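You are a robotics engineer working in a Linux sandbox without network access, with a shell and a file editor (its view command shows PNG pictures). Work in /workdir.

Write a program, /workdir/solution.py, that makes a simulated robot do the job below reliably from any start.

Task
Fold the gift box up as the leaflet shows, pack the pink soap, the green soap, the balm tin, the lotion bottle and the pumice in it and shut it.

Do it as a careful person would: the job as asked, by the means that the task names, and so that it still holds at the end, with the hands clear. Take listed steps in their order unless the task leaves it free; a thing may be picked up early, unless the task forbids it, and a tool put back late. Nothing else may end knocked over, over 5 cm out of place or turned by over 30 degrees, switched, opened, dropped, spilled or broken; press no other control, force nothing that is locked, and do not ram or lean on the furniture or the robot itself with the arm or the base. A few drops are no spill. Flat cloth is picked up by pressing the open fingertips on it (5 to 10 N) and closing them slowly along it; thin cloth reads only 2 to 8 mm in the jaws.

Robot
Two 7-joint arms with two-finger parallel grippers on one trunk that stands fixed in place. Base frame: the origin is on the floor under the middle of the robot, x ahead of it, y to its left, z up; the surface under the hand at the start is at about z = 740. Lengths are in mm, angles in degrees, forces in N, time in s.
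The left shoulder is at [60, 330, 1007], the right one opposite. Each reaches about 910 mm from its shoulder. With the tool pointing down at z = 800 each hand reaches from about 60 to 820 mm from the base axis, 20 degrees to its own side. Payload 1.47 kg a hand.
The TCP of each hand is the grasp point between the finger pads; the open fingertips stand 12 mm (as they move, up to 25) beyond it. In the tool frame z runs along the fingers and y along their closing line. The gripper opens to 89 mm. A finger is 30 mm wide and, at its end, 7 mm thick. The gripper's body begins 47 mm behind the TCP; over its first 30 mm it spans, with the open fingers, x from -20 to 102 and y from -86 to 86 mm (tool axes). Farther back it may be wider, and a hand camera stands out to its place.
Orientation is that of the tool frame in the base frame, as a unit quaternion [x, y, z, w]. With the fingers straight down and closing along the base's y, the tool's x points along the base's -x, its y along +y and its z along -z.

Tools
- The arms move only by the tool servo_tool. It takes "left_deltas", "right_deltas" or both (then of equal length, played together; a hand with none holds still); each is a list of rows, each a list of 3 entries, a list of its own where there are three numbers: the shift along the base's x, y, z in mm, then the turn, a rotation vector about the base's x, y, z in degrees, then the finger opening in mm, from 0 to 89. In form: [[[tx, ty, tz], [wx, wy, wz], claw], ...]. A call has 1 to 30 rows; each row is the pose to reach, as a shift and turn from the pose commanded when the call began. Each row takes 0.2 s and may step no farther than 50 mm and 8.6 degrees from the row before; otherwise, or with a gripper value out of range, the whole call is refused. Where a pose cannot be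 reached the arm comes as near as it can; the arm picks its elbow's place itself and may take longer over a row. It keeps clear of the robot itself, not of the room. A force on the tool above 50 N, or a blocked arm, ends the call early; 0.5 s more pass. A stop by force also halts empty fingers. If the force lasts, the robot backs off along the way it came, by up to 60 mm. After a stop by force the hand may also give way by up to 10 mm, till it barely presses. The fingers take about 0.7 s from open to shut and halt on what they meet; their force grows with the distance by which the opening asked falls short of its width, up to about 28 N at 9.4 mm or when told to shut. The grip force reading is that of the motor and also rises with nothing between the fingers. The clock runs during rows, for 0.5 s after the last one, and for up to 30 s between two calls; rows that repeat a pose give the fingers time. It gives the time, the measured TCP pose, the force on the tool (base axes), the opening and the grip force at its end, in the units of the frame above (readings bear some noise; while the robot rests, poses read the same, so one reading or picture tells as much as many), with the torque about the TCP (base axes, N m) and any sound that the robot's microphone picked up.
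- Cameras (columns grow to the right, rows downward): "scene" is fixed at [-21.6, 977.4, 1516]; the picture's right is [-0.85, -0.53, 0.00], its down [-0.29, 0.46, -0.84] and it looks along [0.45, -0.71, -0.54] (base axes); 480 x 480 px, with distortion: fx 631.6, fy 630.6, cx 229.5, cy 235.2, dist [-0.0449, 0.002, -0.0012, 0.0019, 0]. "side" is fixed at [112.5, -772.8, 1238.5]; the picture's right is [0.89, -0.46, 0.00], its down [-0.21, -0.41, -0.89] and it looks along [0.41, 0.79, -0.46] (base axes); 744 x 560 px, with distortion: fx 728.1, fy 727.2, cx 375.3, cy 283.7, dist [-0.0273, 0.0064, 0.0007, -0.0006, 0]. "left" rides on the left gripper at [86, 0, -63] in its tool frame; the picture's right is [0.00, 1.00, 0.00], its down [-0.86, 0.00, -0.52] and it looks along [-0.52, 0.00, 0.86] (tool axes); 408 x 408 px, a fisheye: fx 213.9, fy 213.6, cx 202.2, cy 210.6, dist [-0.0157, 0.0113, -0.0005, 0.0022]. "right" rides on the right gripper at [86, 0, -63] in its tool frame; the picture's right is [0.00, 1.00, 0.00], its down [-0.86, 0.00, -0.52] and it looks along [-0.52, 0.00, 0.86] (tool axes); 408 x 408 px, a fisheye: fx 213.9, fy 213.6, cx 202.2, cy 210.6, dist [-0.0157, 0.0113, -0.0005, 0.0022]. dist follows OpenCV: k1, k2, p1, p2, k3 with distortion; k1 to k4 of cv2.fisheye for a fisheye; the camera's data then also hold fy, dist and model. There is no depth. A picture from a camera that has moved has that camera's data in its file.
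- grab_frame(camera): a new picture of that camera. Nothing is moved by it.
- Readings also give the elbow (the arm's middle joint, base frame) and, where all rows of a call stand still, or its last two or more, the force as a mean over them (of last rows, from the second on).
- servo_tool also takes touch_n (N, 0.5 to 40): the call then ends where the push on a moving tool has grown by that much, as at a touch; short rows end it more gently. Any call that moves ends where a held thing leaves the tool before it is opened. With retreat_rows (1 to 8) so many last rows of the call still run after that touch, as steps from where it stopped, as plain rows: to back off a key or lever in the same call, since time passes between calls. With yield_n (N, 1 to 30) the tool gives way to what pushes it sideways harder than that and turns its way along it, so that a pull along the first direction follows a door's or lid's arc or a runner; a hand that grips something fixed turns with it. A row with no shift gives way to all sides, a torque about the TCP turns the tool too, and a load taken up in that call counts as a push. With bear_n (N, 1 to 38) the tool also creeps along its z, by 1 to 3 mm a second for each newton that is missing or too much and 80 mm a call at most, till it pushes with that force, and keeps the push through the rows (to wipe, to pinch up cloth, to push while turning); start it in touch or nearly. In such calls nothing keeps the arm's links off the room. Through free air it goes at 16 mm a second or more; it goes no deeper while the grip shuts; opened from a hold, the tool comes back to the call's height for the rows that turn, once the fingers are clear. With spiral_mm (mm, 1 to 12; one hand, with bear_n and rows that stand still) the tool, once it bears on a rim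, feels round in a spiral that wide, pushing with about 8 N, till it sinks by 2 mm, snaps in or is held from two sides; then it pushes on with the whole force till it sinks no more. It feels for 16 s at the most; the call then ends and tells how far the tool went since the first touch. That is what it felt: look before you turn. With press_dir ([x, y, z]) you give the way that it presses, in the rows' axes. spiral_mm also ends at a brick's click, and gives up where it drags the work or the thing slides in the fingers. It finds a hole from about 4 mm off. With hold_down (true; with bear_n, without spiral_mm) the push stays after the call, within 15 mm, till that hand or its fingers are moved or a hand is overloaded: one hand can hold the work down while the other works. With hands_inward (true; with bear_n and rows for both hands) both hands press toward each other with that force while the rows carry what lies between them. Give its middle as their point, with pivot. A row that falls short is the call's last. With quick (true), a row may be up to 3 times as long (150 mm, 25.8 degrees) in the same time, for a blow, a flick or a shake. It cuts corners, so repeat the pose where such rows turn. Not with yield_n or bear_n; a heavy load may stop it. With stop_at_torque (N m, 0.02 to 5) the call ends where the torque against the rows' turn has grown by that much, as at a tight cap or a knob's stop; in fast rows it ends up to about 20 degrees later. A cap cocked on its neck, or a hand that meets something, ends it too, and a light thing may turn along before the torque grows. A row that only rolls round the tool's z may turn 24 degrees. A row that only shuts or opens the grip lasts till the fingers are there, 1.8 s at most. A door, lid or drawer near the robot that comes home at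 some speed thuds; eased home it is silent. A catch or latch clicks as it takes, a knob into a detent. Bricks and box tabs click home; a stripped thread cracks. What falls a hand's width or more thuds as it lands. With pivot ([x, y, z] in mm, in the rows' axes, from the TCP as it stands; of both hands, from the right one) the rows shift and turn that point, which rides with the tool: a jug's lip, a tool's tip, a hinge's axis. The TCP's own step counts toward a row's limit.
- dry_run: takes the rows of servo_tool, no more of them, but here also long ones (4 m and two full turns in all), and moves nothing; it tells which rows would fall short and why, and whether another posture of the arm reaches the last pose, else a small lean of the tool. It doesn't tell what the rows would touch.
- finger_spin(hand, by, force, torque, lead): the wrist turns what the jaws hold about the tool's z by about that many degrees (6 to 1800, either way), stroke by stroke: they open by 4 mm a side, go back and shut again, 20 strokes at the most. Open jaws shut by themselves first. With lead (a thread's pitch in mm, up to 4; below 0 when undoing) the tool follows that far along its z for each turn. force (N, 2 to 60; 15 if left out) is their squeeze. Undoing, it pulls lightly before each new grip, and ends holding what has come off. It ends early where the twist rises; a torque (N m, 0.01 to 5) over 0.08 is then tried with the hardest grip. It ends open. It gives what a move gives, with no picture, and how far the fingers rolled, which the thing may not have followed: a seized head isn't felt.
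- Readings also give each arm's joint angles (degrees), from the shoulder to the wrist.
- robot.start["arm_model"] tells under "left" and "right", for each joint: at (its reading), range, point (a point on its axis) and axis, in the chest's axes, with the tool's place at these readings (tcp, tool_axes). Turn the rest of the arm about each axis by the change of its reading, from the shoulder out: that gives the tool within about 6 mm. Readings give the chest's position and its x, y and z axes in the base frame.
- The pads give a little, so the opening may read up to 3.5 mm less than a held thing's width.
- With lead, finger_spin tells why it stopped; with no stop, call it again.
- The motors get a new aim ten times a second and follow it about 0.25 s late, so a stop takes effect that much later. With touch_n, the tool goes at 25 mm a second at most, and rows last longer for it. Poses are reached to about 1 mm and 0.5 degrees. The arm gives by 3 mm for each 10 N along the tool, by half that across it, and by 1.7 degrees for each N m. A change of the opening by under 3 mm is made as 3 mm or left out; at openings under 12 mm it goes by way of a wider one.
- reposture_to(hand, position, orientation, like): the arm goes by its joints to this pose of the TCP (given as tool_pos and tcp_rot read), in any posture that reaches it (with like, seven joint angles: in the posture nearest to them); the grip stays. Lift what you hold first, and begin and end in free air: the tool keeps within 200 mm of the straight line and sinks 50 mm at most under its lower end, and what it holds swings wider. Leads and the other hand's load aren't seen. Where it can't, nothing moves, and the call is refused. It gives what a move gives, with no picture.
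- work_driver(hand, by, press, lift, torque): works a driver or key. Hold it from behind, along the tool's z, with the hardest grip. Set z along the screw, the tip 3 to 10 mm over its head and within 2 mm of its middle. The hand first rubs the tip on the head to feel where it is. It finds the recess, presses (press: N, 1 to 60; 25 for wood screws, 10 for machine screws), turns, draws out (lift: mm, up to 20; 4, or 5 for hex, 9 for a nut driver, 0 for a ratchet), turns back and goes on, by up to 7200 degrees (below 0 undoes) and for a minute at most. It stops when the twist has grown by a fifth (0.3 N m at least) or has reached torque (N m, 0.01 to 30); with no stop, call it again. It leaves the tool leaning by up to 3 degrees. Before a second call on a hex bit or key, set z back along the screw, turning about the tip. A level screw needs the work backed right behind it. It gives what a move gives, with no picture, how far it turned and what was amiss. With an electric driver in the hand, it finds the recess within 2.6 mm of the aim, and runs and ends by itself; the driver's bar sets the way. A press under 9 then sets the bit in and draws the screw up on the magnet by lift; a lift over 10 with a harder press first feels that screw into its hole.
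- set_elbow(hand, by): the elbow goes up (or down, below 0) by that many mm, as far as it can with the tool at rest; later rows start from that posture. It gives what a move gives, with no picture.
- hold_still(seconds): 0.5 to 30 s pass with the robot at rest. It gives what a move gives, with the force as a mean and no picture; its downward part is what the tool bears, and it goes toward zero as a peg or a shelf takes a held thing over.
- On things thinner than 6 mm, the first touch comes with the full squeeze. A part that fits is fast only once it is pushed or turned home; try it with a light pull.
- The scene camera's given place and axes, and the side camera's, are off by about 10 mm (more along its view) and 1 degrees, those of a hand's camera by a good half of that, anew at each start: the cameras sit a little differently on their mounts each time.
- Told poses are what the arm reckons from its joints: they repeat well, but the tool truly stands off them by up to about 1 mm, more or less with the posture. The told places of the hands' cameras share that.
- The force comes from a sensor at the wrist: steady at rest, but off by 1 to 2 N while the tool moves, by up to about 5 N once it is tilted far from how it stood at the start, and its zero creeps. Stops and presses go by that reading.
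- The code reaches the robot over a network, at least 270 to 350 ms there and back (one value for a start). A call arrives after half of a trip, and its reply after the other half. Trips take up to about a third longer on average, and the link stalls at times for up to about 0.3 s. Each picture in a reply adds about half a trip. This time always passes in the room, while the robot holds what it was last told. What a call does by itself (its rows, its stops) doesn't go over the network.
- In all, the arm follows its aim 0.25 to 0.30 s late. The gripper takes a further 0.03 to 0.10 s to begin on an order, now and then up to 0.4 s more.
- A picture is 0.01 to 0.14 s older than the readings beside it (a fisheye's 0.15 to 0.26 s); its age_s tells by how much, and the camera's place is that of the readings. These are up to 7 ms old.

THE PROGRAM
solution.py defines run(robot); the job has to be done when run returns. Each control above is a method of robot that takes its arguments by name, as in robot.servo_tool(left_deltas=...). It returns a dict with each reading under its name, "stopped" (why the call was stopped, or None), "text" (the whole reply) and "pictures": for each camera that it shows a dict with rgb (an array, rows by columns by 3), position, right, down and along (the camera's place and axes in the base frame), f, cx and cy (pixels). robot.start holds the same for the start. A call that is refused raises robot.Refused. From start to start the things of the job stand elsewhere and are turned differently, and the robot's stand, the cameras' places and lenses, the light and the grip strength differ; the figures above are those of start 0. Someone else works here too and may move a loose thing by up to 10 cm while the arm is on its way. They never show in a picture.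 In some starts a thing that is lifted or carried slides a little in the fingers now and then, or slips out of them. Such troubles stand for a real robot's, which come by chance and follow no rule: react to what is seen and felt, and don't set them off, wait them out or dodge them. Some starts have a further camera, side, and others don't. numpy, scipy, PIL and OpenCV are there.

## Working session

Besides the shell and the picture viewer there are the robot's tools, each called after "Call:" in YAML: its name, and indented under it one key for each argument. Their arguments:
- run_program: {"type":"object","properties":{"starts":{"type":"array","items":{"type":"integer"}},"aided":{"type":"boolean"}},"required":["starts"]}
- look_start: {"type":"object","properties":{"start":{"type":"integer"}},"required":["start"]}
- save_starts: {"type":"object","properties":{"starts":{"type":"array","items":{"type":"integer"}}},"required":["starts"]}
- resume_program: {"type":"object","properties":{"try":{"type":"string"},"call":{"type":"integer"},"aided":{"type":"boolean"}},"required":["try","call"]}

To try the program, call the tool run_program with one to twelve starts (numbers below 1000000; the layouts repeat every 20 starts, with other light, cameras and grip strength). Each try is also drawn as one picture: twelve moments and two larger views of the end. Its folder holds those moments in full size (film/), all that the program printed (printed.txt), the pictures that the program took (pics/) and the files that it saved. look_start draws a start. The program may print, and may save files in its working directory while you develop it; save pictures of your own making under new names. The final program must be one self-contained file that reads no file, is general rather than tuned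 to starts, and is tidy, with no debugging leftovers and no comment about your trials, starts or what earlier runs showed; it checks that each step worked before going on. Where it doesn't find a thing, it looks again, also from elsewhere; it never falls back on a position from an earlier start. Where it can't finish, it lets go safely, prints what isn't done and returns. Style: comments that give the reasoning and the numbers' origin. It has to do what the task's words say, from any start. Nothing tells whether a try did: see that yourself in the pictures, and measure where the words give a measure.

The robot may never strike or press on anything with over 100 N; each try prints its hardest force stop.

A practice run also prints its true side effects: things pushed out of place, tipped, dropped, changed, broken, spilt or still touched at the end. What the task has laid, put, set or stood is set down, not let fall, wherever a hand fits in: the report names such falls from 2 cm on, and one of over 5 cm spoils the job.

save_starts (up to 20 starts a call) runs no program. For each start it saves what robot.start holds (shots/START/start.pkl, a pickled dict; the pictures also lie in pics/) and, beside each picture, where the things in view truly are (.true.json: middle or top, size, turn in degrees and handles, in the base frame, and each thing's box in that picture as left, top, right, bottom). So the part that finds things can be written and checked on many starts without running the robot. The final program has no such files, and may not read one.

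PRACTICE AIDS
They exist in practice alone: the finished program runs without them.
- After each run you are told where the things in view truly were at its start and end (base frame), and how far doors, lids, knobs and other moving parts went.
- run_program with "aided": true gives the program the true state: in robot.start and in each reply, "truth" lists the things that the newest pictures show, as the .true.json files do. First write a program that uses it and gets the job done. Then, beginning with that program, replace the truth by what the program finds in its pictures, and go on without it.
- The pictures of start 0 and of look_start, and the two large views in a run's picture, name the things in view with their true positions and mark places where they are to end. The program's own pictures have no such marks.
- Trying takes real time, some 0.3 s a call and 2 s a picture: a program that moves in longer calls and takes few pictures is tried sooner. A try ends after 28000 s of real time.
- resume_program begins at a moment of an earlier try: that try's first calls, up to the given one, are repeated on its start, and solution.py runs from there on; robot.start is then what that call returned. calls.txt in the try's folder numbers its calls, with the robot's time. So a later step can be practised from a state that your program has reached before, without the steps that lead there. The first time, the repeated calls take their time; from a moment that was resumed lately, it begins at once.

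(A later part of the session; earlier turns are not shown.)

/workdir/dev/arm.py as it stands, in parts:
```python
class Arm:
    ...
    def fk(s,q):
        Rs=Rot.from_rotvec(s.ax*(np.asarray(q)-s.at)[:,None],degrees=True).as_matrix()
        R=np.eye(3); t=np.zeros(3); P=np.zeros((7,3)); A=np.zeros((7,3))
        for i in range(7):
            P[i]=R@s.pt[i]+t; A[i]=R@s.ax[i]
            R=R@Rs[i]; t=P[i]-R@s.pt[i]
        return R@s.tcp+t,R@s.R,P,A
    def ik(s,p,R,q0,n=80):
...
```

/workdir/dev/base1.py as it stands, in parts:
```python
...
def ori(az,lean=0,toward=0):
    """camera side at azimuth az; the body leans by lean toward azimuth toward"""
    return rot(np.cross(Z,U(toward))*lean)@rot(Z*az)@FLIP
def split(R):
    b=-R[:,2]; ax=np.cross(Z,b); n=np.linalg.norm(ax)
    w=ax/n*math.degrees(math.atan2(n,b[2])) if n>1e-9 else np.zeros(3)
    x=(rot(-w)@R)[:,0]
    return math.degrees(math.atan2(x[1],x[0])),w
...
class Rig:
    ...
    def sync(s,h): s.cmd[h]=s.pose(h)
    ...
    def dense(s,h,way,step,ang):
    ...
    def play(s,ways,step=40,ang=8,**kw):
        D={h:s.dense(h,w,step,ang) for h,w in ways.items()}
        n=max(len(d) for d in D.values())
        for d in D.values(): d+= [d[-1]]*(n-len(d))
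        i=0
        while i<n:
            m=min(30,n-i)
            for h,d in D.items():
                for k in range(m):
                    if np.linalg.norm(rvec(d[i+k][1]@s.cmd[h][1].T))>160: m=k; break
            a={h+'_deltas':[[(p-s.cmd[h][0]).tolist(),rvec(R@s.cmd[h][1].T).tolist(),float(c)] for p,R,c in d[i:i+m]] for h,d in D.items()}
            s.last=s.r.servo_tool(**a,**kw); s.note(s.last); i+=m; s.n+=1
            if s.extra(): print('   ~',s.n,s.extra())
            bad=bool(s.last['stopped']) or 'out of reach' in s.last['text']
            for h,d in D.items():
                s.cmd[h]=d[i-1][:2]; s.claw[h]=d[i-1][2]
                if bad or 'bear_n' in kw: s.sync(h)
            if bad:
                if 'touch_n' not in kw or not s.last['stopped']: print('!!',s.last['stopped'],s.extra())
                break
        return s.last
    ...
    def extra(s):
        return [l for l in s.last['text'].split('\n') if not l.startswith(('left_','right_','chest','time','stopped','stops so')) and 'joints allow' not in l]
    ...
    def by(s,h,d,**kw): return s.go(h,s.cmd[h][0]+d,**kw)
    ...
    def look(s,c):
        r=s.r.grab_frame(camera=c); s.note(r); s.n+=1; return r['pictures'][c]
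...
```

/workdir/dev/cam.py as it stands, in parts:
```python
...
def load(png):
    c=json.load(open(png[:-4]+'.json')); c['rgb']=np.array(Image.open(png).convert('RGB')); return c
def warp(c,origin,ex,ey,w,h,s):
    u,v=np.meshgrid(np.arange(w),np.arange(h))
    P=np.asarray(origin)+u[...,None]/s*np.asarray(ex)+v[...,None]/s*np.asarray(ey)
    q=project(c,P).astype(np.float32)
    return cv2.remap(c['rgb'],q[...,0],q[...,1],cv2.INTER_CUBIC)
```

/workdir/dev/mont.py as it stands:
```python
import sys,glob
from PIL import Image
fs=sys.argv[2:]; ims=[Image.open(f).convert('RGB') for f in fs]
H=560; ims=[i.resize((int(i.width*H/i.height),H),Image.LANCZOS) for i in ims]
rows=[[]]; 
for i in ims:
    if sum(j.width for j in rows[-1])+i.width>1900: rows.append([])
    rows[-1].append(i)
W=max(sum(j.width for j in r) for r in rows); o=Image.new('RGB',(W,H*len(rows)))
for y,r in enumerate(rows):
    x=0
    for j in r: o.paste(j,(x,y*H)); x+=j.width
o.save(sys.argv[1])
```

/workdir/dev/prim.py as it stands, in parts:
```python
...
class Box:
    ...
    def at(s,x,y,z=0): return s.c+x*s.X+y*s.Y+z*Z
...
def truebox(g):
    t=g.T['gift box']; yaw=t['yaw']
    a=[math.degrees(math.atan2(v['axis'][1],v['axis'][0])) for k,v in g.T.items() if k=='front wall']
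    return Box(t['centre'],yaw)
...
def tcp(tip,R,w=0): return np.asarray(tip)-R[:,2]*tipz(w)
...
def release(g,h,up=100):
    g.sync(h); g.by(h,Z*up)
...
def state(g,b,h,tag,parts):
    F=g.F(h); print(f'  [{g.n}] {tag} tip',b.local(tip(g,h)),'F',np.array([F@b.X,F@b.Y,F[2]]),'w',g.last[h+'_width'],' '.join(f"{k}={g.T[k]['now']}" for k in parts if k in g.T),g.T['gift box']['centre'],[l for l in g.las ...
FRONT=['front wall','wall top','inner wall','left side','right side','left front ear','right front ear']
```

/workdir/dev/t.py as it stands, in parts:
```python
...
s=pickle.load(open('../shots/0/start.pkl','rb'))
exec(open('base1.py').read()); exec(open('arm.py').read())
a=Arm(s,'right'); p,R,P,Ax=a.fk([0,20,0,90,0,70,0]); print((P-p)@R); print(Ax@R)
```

View /workdir/m.png

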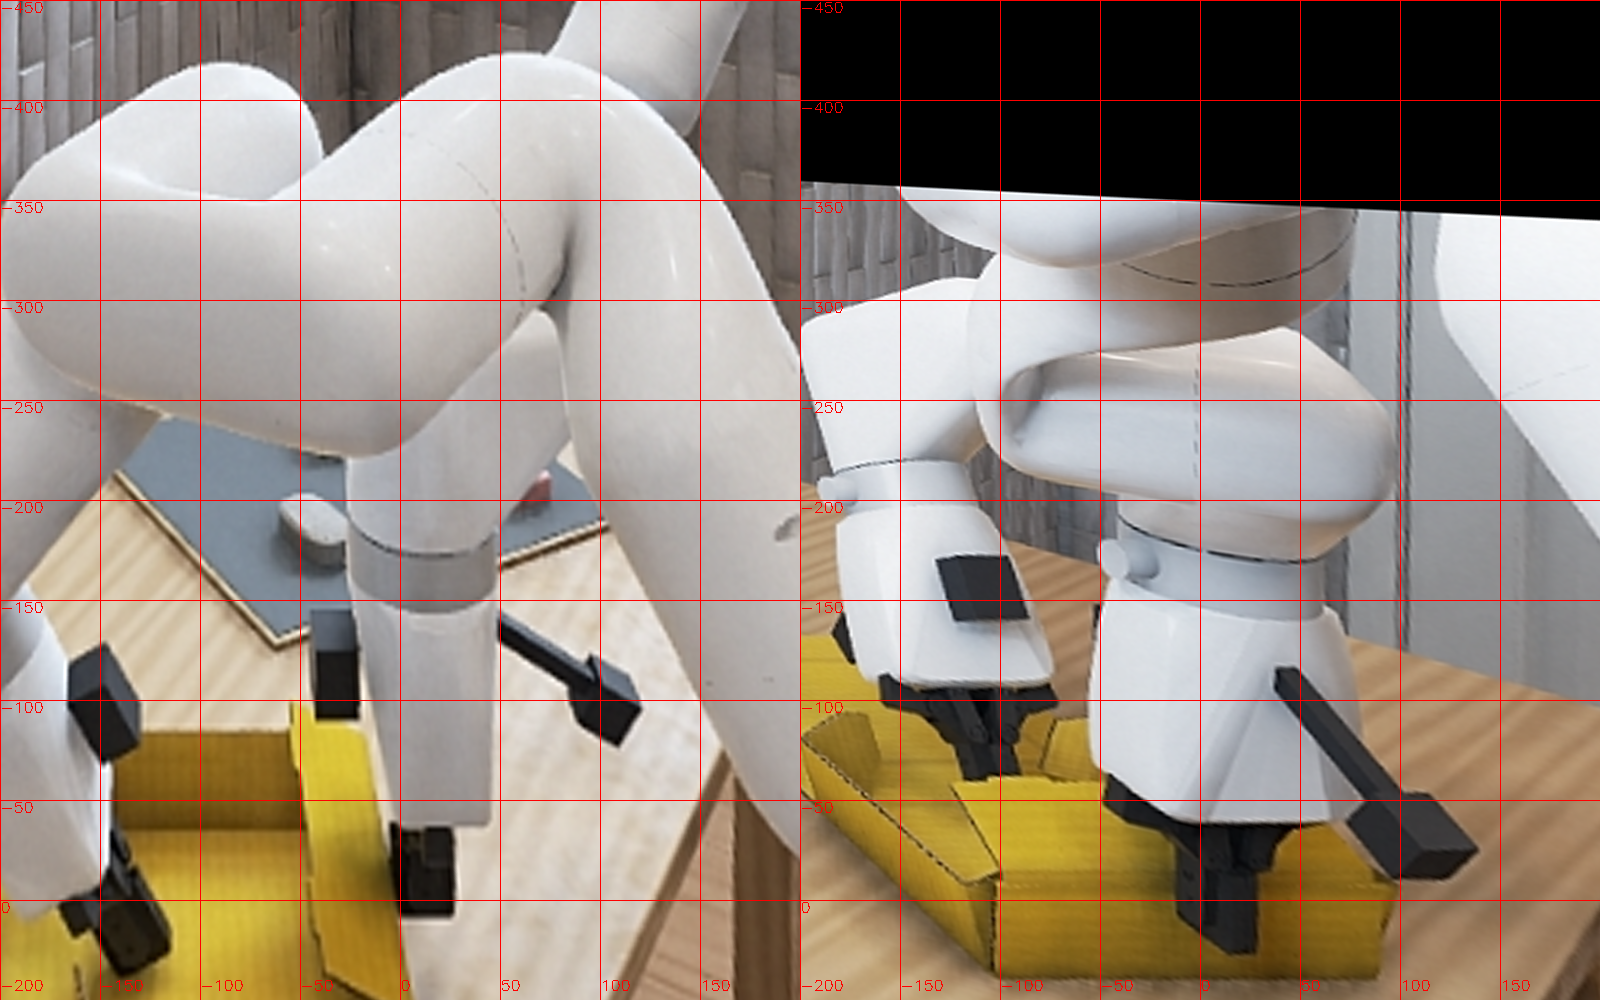

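```bash
cd /workdir/dev; cat > clear.py <<'EOF'
def spheres(arm,q,w=0):
    p,R,P,A=arm.fk(q); S=[]
    for s in(-1,1):
        S+=[(0,s*(w/2+3),12,16),(0,s*(w/2+5),-15,17),(0,s*(32+w*0.38),-45,20),(0,s*32,-72,30),(0,s*26,-110,36),(0,s*15,-145,42)]
    S+=[(0,0,-180,42),(0,0,-215,42),(-45,0,-115,28),(94,0,-77,27),(60,0,-100,10)]
    S=np.array(S,float); out=[np.c_[p+S[:,:3]@R.T,S[:,3]]]
    neck=p-R[:,2]*215
    out.append([[*(P[5]+k*A[5]),52] for k in(-45,0,45)]+[[*((P[5]+neck)/2),45]])
    out.append([[*(P[4]+(P[3]-P[4])*f),58] for f in(.2,.4,.6,.8,1)])
    return np.vstack(out)
def gap(a,b):
    d=np.linalg.norm(a[:,None,:3]-b[None,:,:3],axis=2)-a[:,None,3]-b[None,:,3]
    return d.min()
def path_gap(g,h,way):
    o='left' if h=='right' else 'right'
    other=spheres(g.arm[o],g.last[o+'_joint angles'],g.claw[o]); q=g.last[h+'_joint angles']; out=[]
    for p,R,c in g.dense(h,way,30,8):
        q,e=g.arm[h].ik(p,R,q); out.append(gap(spheres(g.arm[h],q,c),other))
    return np.array(out)
EOF
cat > mk.sh <<'EOF'
#!/bin/bash
cd /workdir/dev; cat base1.py arm.py clear.py prim.py $1 > ../solution.py; python3 -m py_compile ../solution.py
EOF
chmod +x mk.sh
python3 - <<'EOF'
s=open('base1.py').read()
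s=s.replace("        D={h:s.dense(h,w,step,ang) for h,w in ways.items()}\n","        if len(ways)==1 and step>=10:\n            for h,w in ways.items():\n                gp=path_gap(s,h,w)\n                if gp.min()<25: print('   gap',h,gp.round(0))\n                if gp.min()<0: raise Exception('collision')\n        D={h:s.dense(h,w,step,ang) for h,w in ways.items()}\n")
open('base1.py','w').write(s)
EOF
cat > e5.py <<'EOF'
def run(robot):
    g=Rig(robot); h='right'; g.look('right'); b=truebox(g); R=b.ori(-90)
    def still(h,n,**kw): g.play({h:[(None,None,None)]*n},**kw); state(g,b,h,str(kw)[:30],FRONT)
    X=25
    def go(L,step=5):
        g.play({h:[(tcp(b.at(X,Y,z),R),R,0) for Y,z in L]},step=step); state(g,b,h,L[-1],FRONT)
    go([(-91,59),(-75,64),(-55,71),(-36,62),(-22,55)])
    go([(-25,37),(-30,29)],3); go([(-37,23),(-44,18),(-50,15)],3); go([(-54,11),(-58,9)],2)
    still(h,8,bear_n=10,press_dir=(-b.Y).tolist())
    still(h,12,bear_n=20,press_dir=[0,0,-1],hold_down=True)
    g.sync('left'); RL=b.ori(90,35,180); R0=g.cmd['left'][1]
    g.play({'left':[(tcp(b.at(0,48,75),R0),R0,0),(tcp(b.at(-85,40,85),RL),RL,0),(tcp(b.at(-85,-70,85),RL),RL,0),(tcp(b.at(-78,-70,64),RL),RL,0)]},step=25); state(g,b,'left','above',FRONT)
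    g.by('left',-Z*12,touch_n=3,step=3); state(g,b,'left','touch',FRONT)
    for f in (12,20,30):
        still('left',8,bear_n=f,press_dir=[0,0,-1]); print(g.extra()); state(g,b,h,'worker',FRONT)
    g.look('side'); g.look('scene'); g.look('right')
    release(g,'left',30); state(g,b,h,'presser off',FRONT)
    g.sync(h); g.by(h,Z*4); g.by(h,b.Y*25+Z*10); state(g,b,h,'off',FRONT)
    g.look('right')
EOF
./mk.sh e5.py
```

```text
(no output)
```

Call:
resume_program:
  try: "023_start0"
  call: 95
  aided: true

```text
start 0: the program ran to its end; ended at 293 s after 19 calls; force stops 0; side effects: none; picture: runs/028_start0/film.png
truly, at the start (base frame, mm): gift box middle [453.0, 130.0, 741.0], turned -54.0 degrees; pink soap middle [478.0, -309.0, 759.0], turned -30.0 degrees; gift box inside top [454.0, 131.0, 743.0], turned -54.0 degrees; green soap middle [622.0, -300.0, 759.0], turned -30.0 degrees; balm tin middle [579.0, -373.0, 758.0], turned -30.0 degrees; lotion bottle middle [522.0, -242.0, 759.0], turned -30.0 degrees; pumice middle [566.0, -176.0, 759.0], turned -30.0 degrees; gift box right side middle [525.0, 33.0, 741.0], turned to 0.0 degrees (shut 90.0, open 0.0); gift box front wall middle [374.0, 72.0, 741.0], turned to -0.0 degrees (shut 90.0, open 0.0); gift box right front ear middle [444.0, -26.0, 741.0], turned to -0.0 degrees (shut 90.0, open 0.0); gift box wall top middle [352.0, 55.0, 741.0], turned to -0.0 degrees (shut 90.0, open 0.0); gift box inner wall middle [330.0, 39.0, 741.0], turned to -0.0 degrees (shut 90.0, open 0.0); gift box back wall middle [532.0, 188.0, 741.0], turned to -0.0 degrees (shut 90.0, open 0.0); gift box right back ear middle [603.0, 91.0, 741.0], turned to 0.0 degrees (shut 90.0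, open 0.0); gift box left side middle [381.0, 227.0, 741.0], turned to 0.0 degrees (shut 90.0, open 0.0); gift box left front ear middle [301.0, 168.0, 741.0], turned to -0.0 degrees (shut 90.0, open 0.0)
truly, at the end (base frame, mm): gift box middle [441.0, 160.0, 741.0], turned -58.0 degrees; pink soap middle [478.0, -309.0, 759.0], turned -30.0 degrees; gift box inside top [443.0, 161.0, 743.0], turned -58.0 degrees; green soap middle [622.0, -300.0, 759.0], turned -30.0 degrees; balm tin middle [579.0, -373.0, 758.0], turned -30.0 degrees; lotion bottle middle [522.0, -242.0, 759.0], turned -30.0 degrees; pumice middle [566.0, -176.0, 759.0], turned -30.0 degrees; gift box inner wall middle [384.0, 125.0, 767.0], turned to 99.6 degrees (shut 90.0, open 0.0); gift box front wall middle [378.0, 121.0, 766.0], turned to 89.5 degrees (shut 90.0, open 0.0); gift box wall top middle [381.0, 123.0, 790.0], turned to 79.4 degrees (shut 90.0, open 0.0); gift box right front ear middle [417.0, 65.0, 766.0], turned to 89.6 degrees (shut 90.0, open 0.0); gift box left front ear middle [345.0, 181.0, 766.0], turned to 89.6 degrees (shut 90.0, open 0.0); gift box right side middle [493.0, 78.0, 766.0], turned to 88.8 degrees (shut 90.0, open 0.0); gift box left side middle [390.0, 243.0, 766.0], turned to 88.8 degrees (shut 90.0, open 0.0); gift box right back ear middle [547.0, 142.0, 766.0], turned to 70.5 degrees (shut 90.0, open 0.0); gift box back wall middle [525.0, 212.0, 742.0], turned to 0.2 degrees (shut 90.0, open 0.0)
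truly, parts that move: gift box right side turns from 90 (shut) to 0 (open) degrees: 0 at the start, 0 to 89.5 on the way, 88.8 at the end; gift box front wall turns from 90 (shut) to 0 (open) degrees: -0 at the start, -0 to 92.8 on the way, 89.5 at the end; gift box right front ear turns from 90 (shut) to 0 (open) degrees: -0 at the start, -0 to 103 on the way, 89.6 at the end; gift box wall top turns from 90 (shut) to 0 (open) degrees: -0 at the start, -0 to 80 on the way, 79.4 at the end; gift box inner wall turns from 90 (shut) to 0 (open) degrees: -0 at the start, -0 to 128.2 on the way, 99.6 at the end; gift box back wall turns from 90 (shut) to 0 (open) degrees: -0 at the start, -0 to 0.5 on the way, 0.2 at the end; gift box right back ear turns from 90 (shut) to 0 (open) degrees: 0 at the start, 0 to 70.6 on the way, 70.5 at the end; gift box left side turns from 90 (shut) to 0 (open) degrees: 0 at the start, 0 to 89.3 on the way, 88.8 at the end
arm can: row 15 (row 15: the arm would meet the robot's body; short by 14.0 mm and 0.0 degrees)"]
!! None ["left hand out of reach, approached as far as the arm can: row 15 (row 15: the arm would meet the robot's body; short by 14.0 mm and 0.0 degrees)"]
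  [8] above tip [-90.9 -64.1  69.3] F [-0.6 -1.1  0. ] w 0.0 front wall=90.6 wall top=56.7 inner wall=121.4 left side=89.3 right side=89.5 left front ear=90.0 right front ear=90.0 [439.0, 159.0, 741.0] []
  [9] touch tip [-91.7 -64.1  56.6] F [-1.7 -1.   0.5] w 0.0 front wall=90.6 wall top=56.8 inner wall=121.3 left side=89.3 right side=89.5 left front ear=90.0 right front ear=90.0 [439.0, 159.0, 741.0] []
  [10] {'bear_n': 12, 'press_dir': [0 tip [-92.2 -63.9  55.2] F [-6.9 -3.9 11.2] w 0.0 front wall=90.5 wall top=58.9 inner wall=119.3 left side=89.3 right side=89.5 left front ear=90.0 right front ear=90.0 [439.0, 159.0, 741.0] []
[]
  [10] worker tip [ 25.6 -52.5   3.1] F [ 4.   1.4 18.9] w 0.0 front wall=90.5 wall top=58.9 inner wall=119.3 left side=89.3 right side=89.5 left front ear=90.0 right front ear=90.0 [439.0, 159.0, 741.0] []
  [11] {'bear_n': 20, 'press_dir': [0 tip [-92.2 -63.1  54.1] F [-9.7 -4.1 19. ] w 0.0 front wall=90.5 wall top=68.6 inner wall=110.1 left side=89.1 right side=89.4 left front ear=90.1 right front ear=90.1 [439.0, 159.0, 741.0] []
[]
  [11] worker tip [ 25.6 -52.3   3. ] F [ 3.4  0.8 20.2] w 0.0 front wall=90.5 wall top=68.6 inner wall=110.1 left side=89.1 right side=89.4 left front ear=90.1 right front ear=90.1 [439.0, 159.0, 741.0] []
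   ~ 12 ['heard: click, click']
  [12] {'bear_n': 30, 'press_dir': [0 tip [-92.2 -62.3  52.6] F [-12.6  -7.1  29.7] w 0.0 front wall=90.6 wall top=79.9 inner wall=100.0 left side=88.8 right side=88.8 left front ear=90.1 right front ear=90.1 [439.0, 159.0, 741.0] ['heard: click, click']
['heard: click, click']
  [12] worker tip [ 25.8 -52.2   2.8] F [ 3.5  1.5 19.6] w 0.0 front wall=90.6 wall top=79.9 inner wall=100.0 left side=88.8 right side=88.8 left front ear=90.1 right front ear=90.1 [439.0, 159.0, 741.0] ['heard: click, click']
  [16] presser off tip [ 25.9 -52.2   2.8] F [ 3.7  1.1 19.7] w 0.0 front wall=89.5 wall top=79.4 inner wall=99.6 left side=88.8 right side=88.8 left front ear=89.6 right front ear=89.6 [440.0, 159.0, 741.0] []
  [18] off tip [ 25.4 -34.3   3.4] F [ 1.3  0.1 -0.3] w 0.0 front wall=89.5 wall top=79.4 inner wall=99.6 left side=88.8 right side=88.8 left front ear=89.6 right front ear=89.6 [441.0, 160.0, 741.0] []
```

```bash
cd /workdir; head -8 runs/028_start0/printed.txt; python3 dev/mont.py m.png $(ls runs/028_start0/pics/*.png | tail -4); tail -4 runs/028_start0/calls.txt
```

```text
  [2] (-22, 55) tip [ 24.4 -21.5  58.6] F [ 0.6 -3.2  6. ] w 0.0 front wall=92.8 wall top=14.7 inner wall=71.2 left side=77.6 right side=77.9 left front ear=95.3 right front ear=102.1 [441.0, 159.0, 741.0] []
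  [3] (-30, 29) tip [ 24.5 -20.7  53.6] F [ 5.  -3.1 34.3] w 0.0 front wall=92.7 wall top=17.4 inner wall=75.7 left side=77.6 right side=79.8 left front ear=107.4 right front ear=103.0 [441.0, 159.0, 741.0] []
  [4] (-50, 15) tip [ 26.  -44.2  18.1] F [0.6 6.1 1.4] w 0.0 front wall=90.5 wall top=36.0 inner wall=128.2 left side=77.6 right side=89.0 left front ear=89.8 right front ear=89.9 [440.0, 159.0, 741.0] []
  [5] (-58, 9) tip [ 25.9 -48.2  16.3] F [0.8 9.2 5.4] w 0.0 front wall=90.7 wall top=44.0 inner wall=126.8 left side=77.6 right side=89.3 left front ear=89.9 right front ear=90.0 [440.0, 159.0, 741.0] []
  [6] {'bear_n': 10, 'press_dir': [- tip [ 25.7 -51.9  14.7] F [0.6 8.6 4. ] w 0.0 front wall=90.7 wall top=53.7 inner wall=123.4 left side=77.6 right side=89.5 left front ear=90.0 right front ear=90.0 [439.0, 159.0, 741.0] []
  [7] {'bear_n': 20, 'press_dir': [0 tip [ 25.7 -52.6   3.1] F [ 4.   1.4 18.7] w 0.0 front wall=90.6 wall top=56.5 inner wall=121.7 left side=77.6 right side=89.5 left front ear=90.0 right front ear=90.0 [439.0, 159.0, 741.0] []
   ~ 8 ["left hand out of reach, approached as far as the arm can: row 15 (row 15: the arm would meet the robot's body; short by 14.0 mm and 0.0 degrees)"]
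!! None ["left hand out of reach, approached as far as the arm can: row 15 (row 15: the arm would meet the robot's body; short by 14.0 mm and 0.0 degrees)"]
111 290.8 s servo_tool
112 291.8 s servo_tool
113 292.8 s servo_tool
114 293.1 s grab_frame
```

View /workdir/m.png

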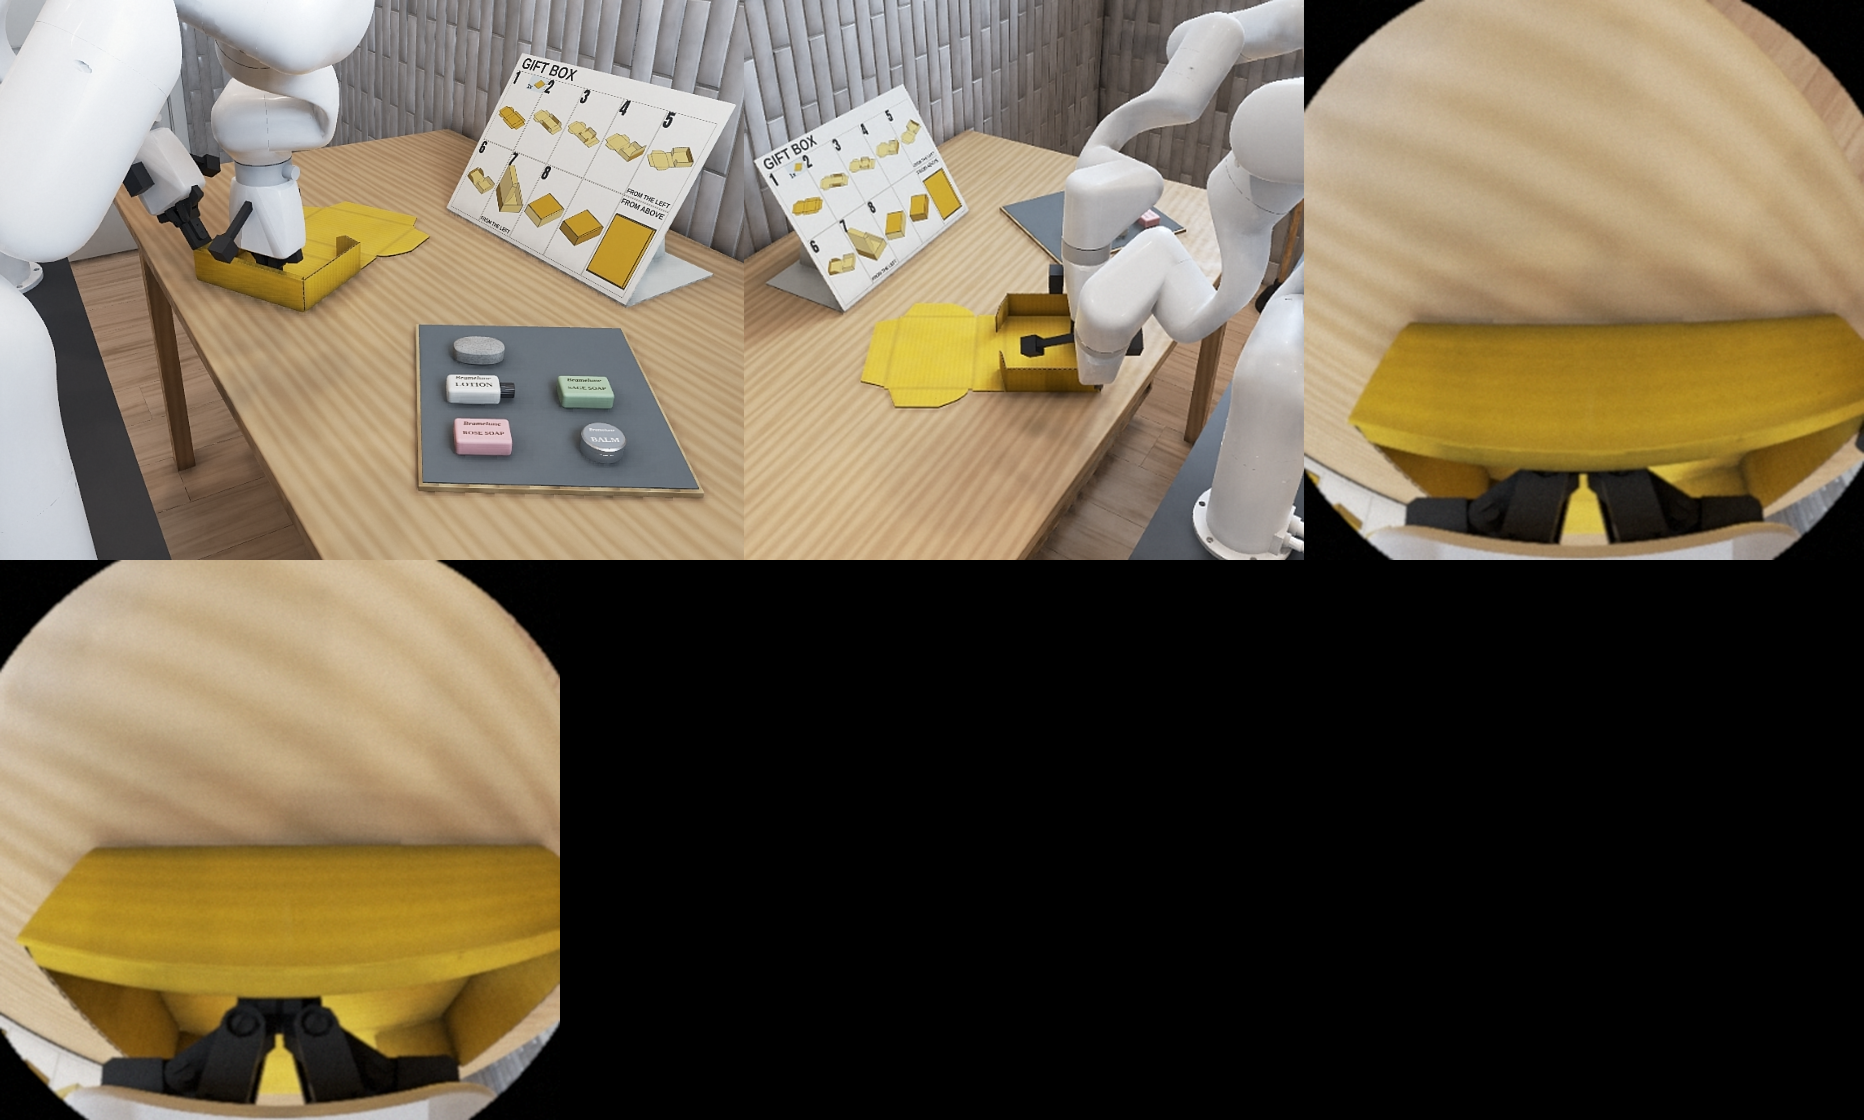

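```bash
cd /workdir/dev; cat > t.py <<'EOF'
from cam import *
import glob,json
ims=[]
for s in range(20):
    d=f'../shots/{s}/'; c=load(glob.glob(d+'pics/*scene.png')[0])
    sc=0.36; im=warp(c,[1000,750,740],[0,-1,0],[-1,0,0],int(1300*sc),int(900*sc),sc).copy()
    P=lambda x,y:(int((750-y)*sc),int((1000-x)*sc))
    for x in range(200,1000,200): cv2.line(im,P(x,750),P(x,-550),(255,0,0),1); cv2.putText(im,str(x),P(x+5,750),0,.35,(255,0,0))
    for y in range(-400,700,200): cv2.line(im,P(100,y),P(1000,y),(255,0,0),1); cv2.putText(im,str(y),P(110,y),0,.35,(255,0,0))
    cv2.putText(im,str(s),(5,20),0,.7,(0,0,255),2); ims.append(im)
Image.fromarray(np.vstack([np.hstack(ims[i:i+4]) for i in range(0,20,4)])).save('../m.png')
for s in range(20):
    T={}
    for f in glob.glob(f'../shots/{s}/pics/*.true.json'):
        j=json.load(open(f)); j=j if isinstance(j,list) else j.get('things',j)
        for t in j: T[t['name']]=t
    print(s,T['gift box']['centre'][:2],T['gift box']['yaw'],[ (n.split()[0],[int(v) for v in T[n]['centre'][:2]]) for n in('pink soap','green soap','balm tin','lotion bottle','pumice') if n in T],T['pumice']['yaw'],[k for k in T if 'gift' not in k and k not in('pink soap','green soap','balm tin','lotion bottle','pumice')][:2])
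EOF
python3 t.py
```

```text
0 [453.0, 130.0] -54.0 [('pink', [478, -309]), ('green', [622, -300]), ('balm', [579, -373]), ('lotion', [522, -242]), ('pumice', [566, -176])] -30.0 []
1 [415.0, 181.0] -68.0 [('pink', [388, -167]), ('green', [521, -222]), ('balm', [451, -270]), ('lotion', [457, -127]), ('pumice', [526, -86])] -56.0 []
2 [433.0, 160.0] -115.0 [('pink', [545, -208]), ('green', [416, -273]), ('balm', [426, -188]), ('lotion', [530, -287]), ('pumice', [515, -365])] 173.0 []
3 [479.0, 242.0] -57.0 [('pink', [599, -132]), ('green', [484, -45]), ('balm', [564, -17]), ('lotion', [522, -154]), ('pumice', [445, -176])] 110.0 []
4 [478.0, 228.0] -66.0 [('pink', [414, -244]), ('green', [555, -274]), ('balm', [495, -333]), ('lotion', [475, -192]), ('pumice', [536, -139])] -46.0 []
5 [371.0, 322.0] -73.0 [('pink', [462, -200]), ('green', [540, -79]), ('balm', [574, -156]), ('lotion', [435, -125]), ('pumice', [407, -50])] 24.0 []
6 [478.0, 248.0] -86.0 [('pink', [527, -84]), ('green', [387, -119]), ('balm', [416, -39]), ('lotion', [496, -158]), ('pumice', [464, -231])] 160.0 []
7 [484.0, 152.0] -110.0 [('pink', [591, -130]), ('green', [470, -208]), ('balm', [472, -123]), ('lotion', [585, -209]), ('pumice', [579, -289])] 179.0 []
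8 [421.0, 260.0] -81.0 [('pink', [443, -287]), ('green', [448, -143]), ('balm', [517, -192]), ('lotion', [381, -236]), ('pumice', [319, -185])] 54.0 []
9 [348.0, 236.0] -42.0 [('pink', [302, -280]), ('green', [446, -290]), ('balm', [394, -357]), ('lotion', [355, -220]), ('pumice', [408, -160])] -38.0 []
10 [479.0, 269.0] -53.0 [('pink', [522, -214]), ('green', [605, -96]), ('balm', [636, -175]), ('lotion', [498, -137]), ('pumice', [474, -61])] 21.0 []
11 [366.0, 291.0] -63.0 [('pink', [335, -36]), ('green', [446, -128]), ('balm', [364, -152]), ('lotion', [413, -18]), ('pumice', [491, 0])] -73.0 []
12 [462.0, 222.0] 17.0 [('pink', [602, -85]), ('green', [544, -218]), ('balm', [498, -146]), ('lotion', [641, -155]), ('pumice', [680, -225])] -147.0 []
13 [401.0, 265.0] -78.0 [('pink', [374, -7]), ('green', [384, -151]), ('balm', [310, -109]), ('lotion', [441, -51]), ('pumice', [508, -94])] -120.0 []
14 [475.0, 157.0] -17.0 [('pink', [526, -119]), ('green', [452, -242]), ('balm', [416, -165]), ('lotion', [556, -193]), ('pumice', [585, -268])] -155.0 []
15 [431.0, 297.0] -91.0 [('pink', [332, -74]), ('green', [464, -131]), ('balm', [393, -177]), ('lotion', [402, -34]), ('pumice', [472, 5])] -57.0 []
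16 [439.0, 58.0] -66.0 [('pink', [442, -409]), ('green', [513, -284]), ('balm', [551, -360]), ('lotion', [410, -335]), ('pumice', [379, -262])] 27.0 []
17 [427.0, 86.0] -62.0 [('pink', [407, -176]), ('green', [443, -316]), ('balm', [363, -288]), ('lotion', [481, -207]), ('pumice', [555, -238])] -109.0 []
18 [435.0, 225.0] -37.0 [('pink', [509, -49]), ('green', [421, -164]), ('balm', [394, -84]), ('lotion', [530, -127]), ('pumice', [551, -204])] -161.0 []
19 [452.0, 239.0] -118.0 [('pink', [603, -171]), ('green', [461, -143]), ('balm', [521, -83]), ('lotion', [543, -225]), ('pumice', [483, -278])] 135.0 []
```

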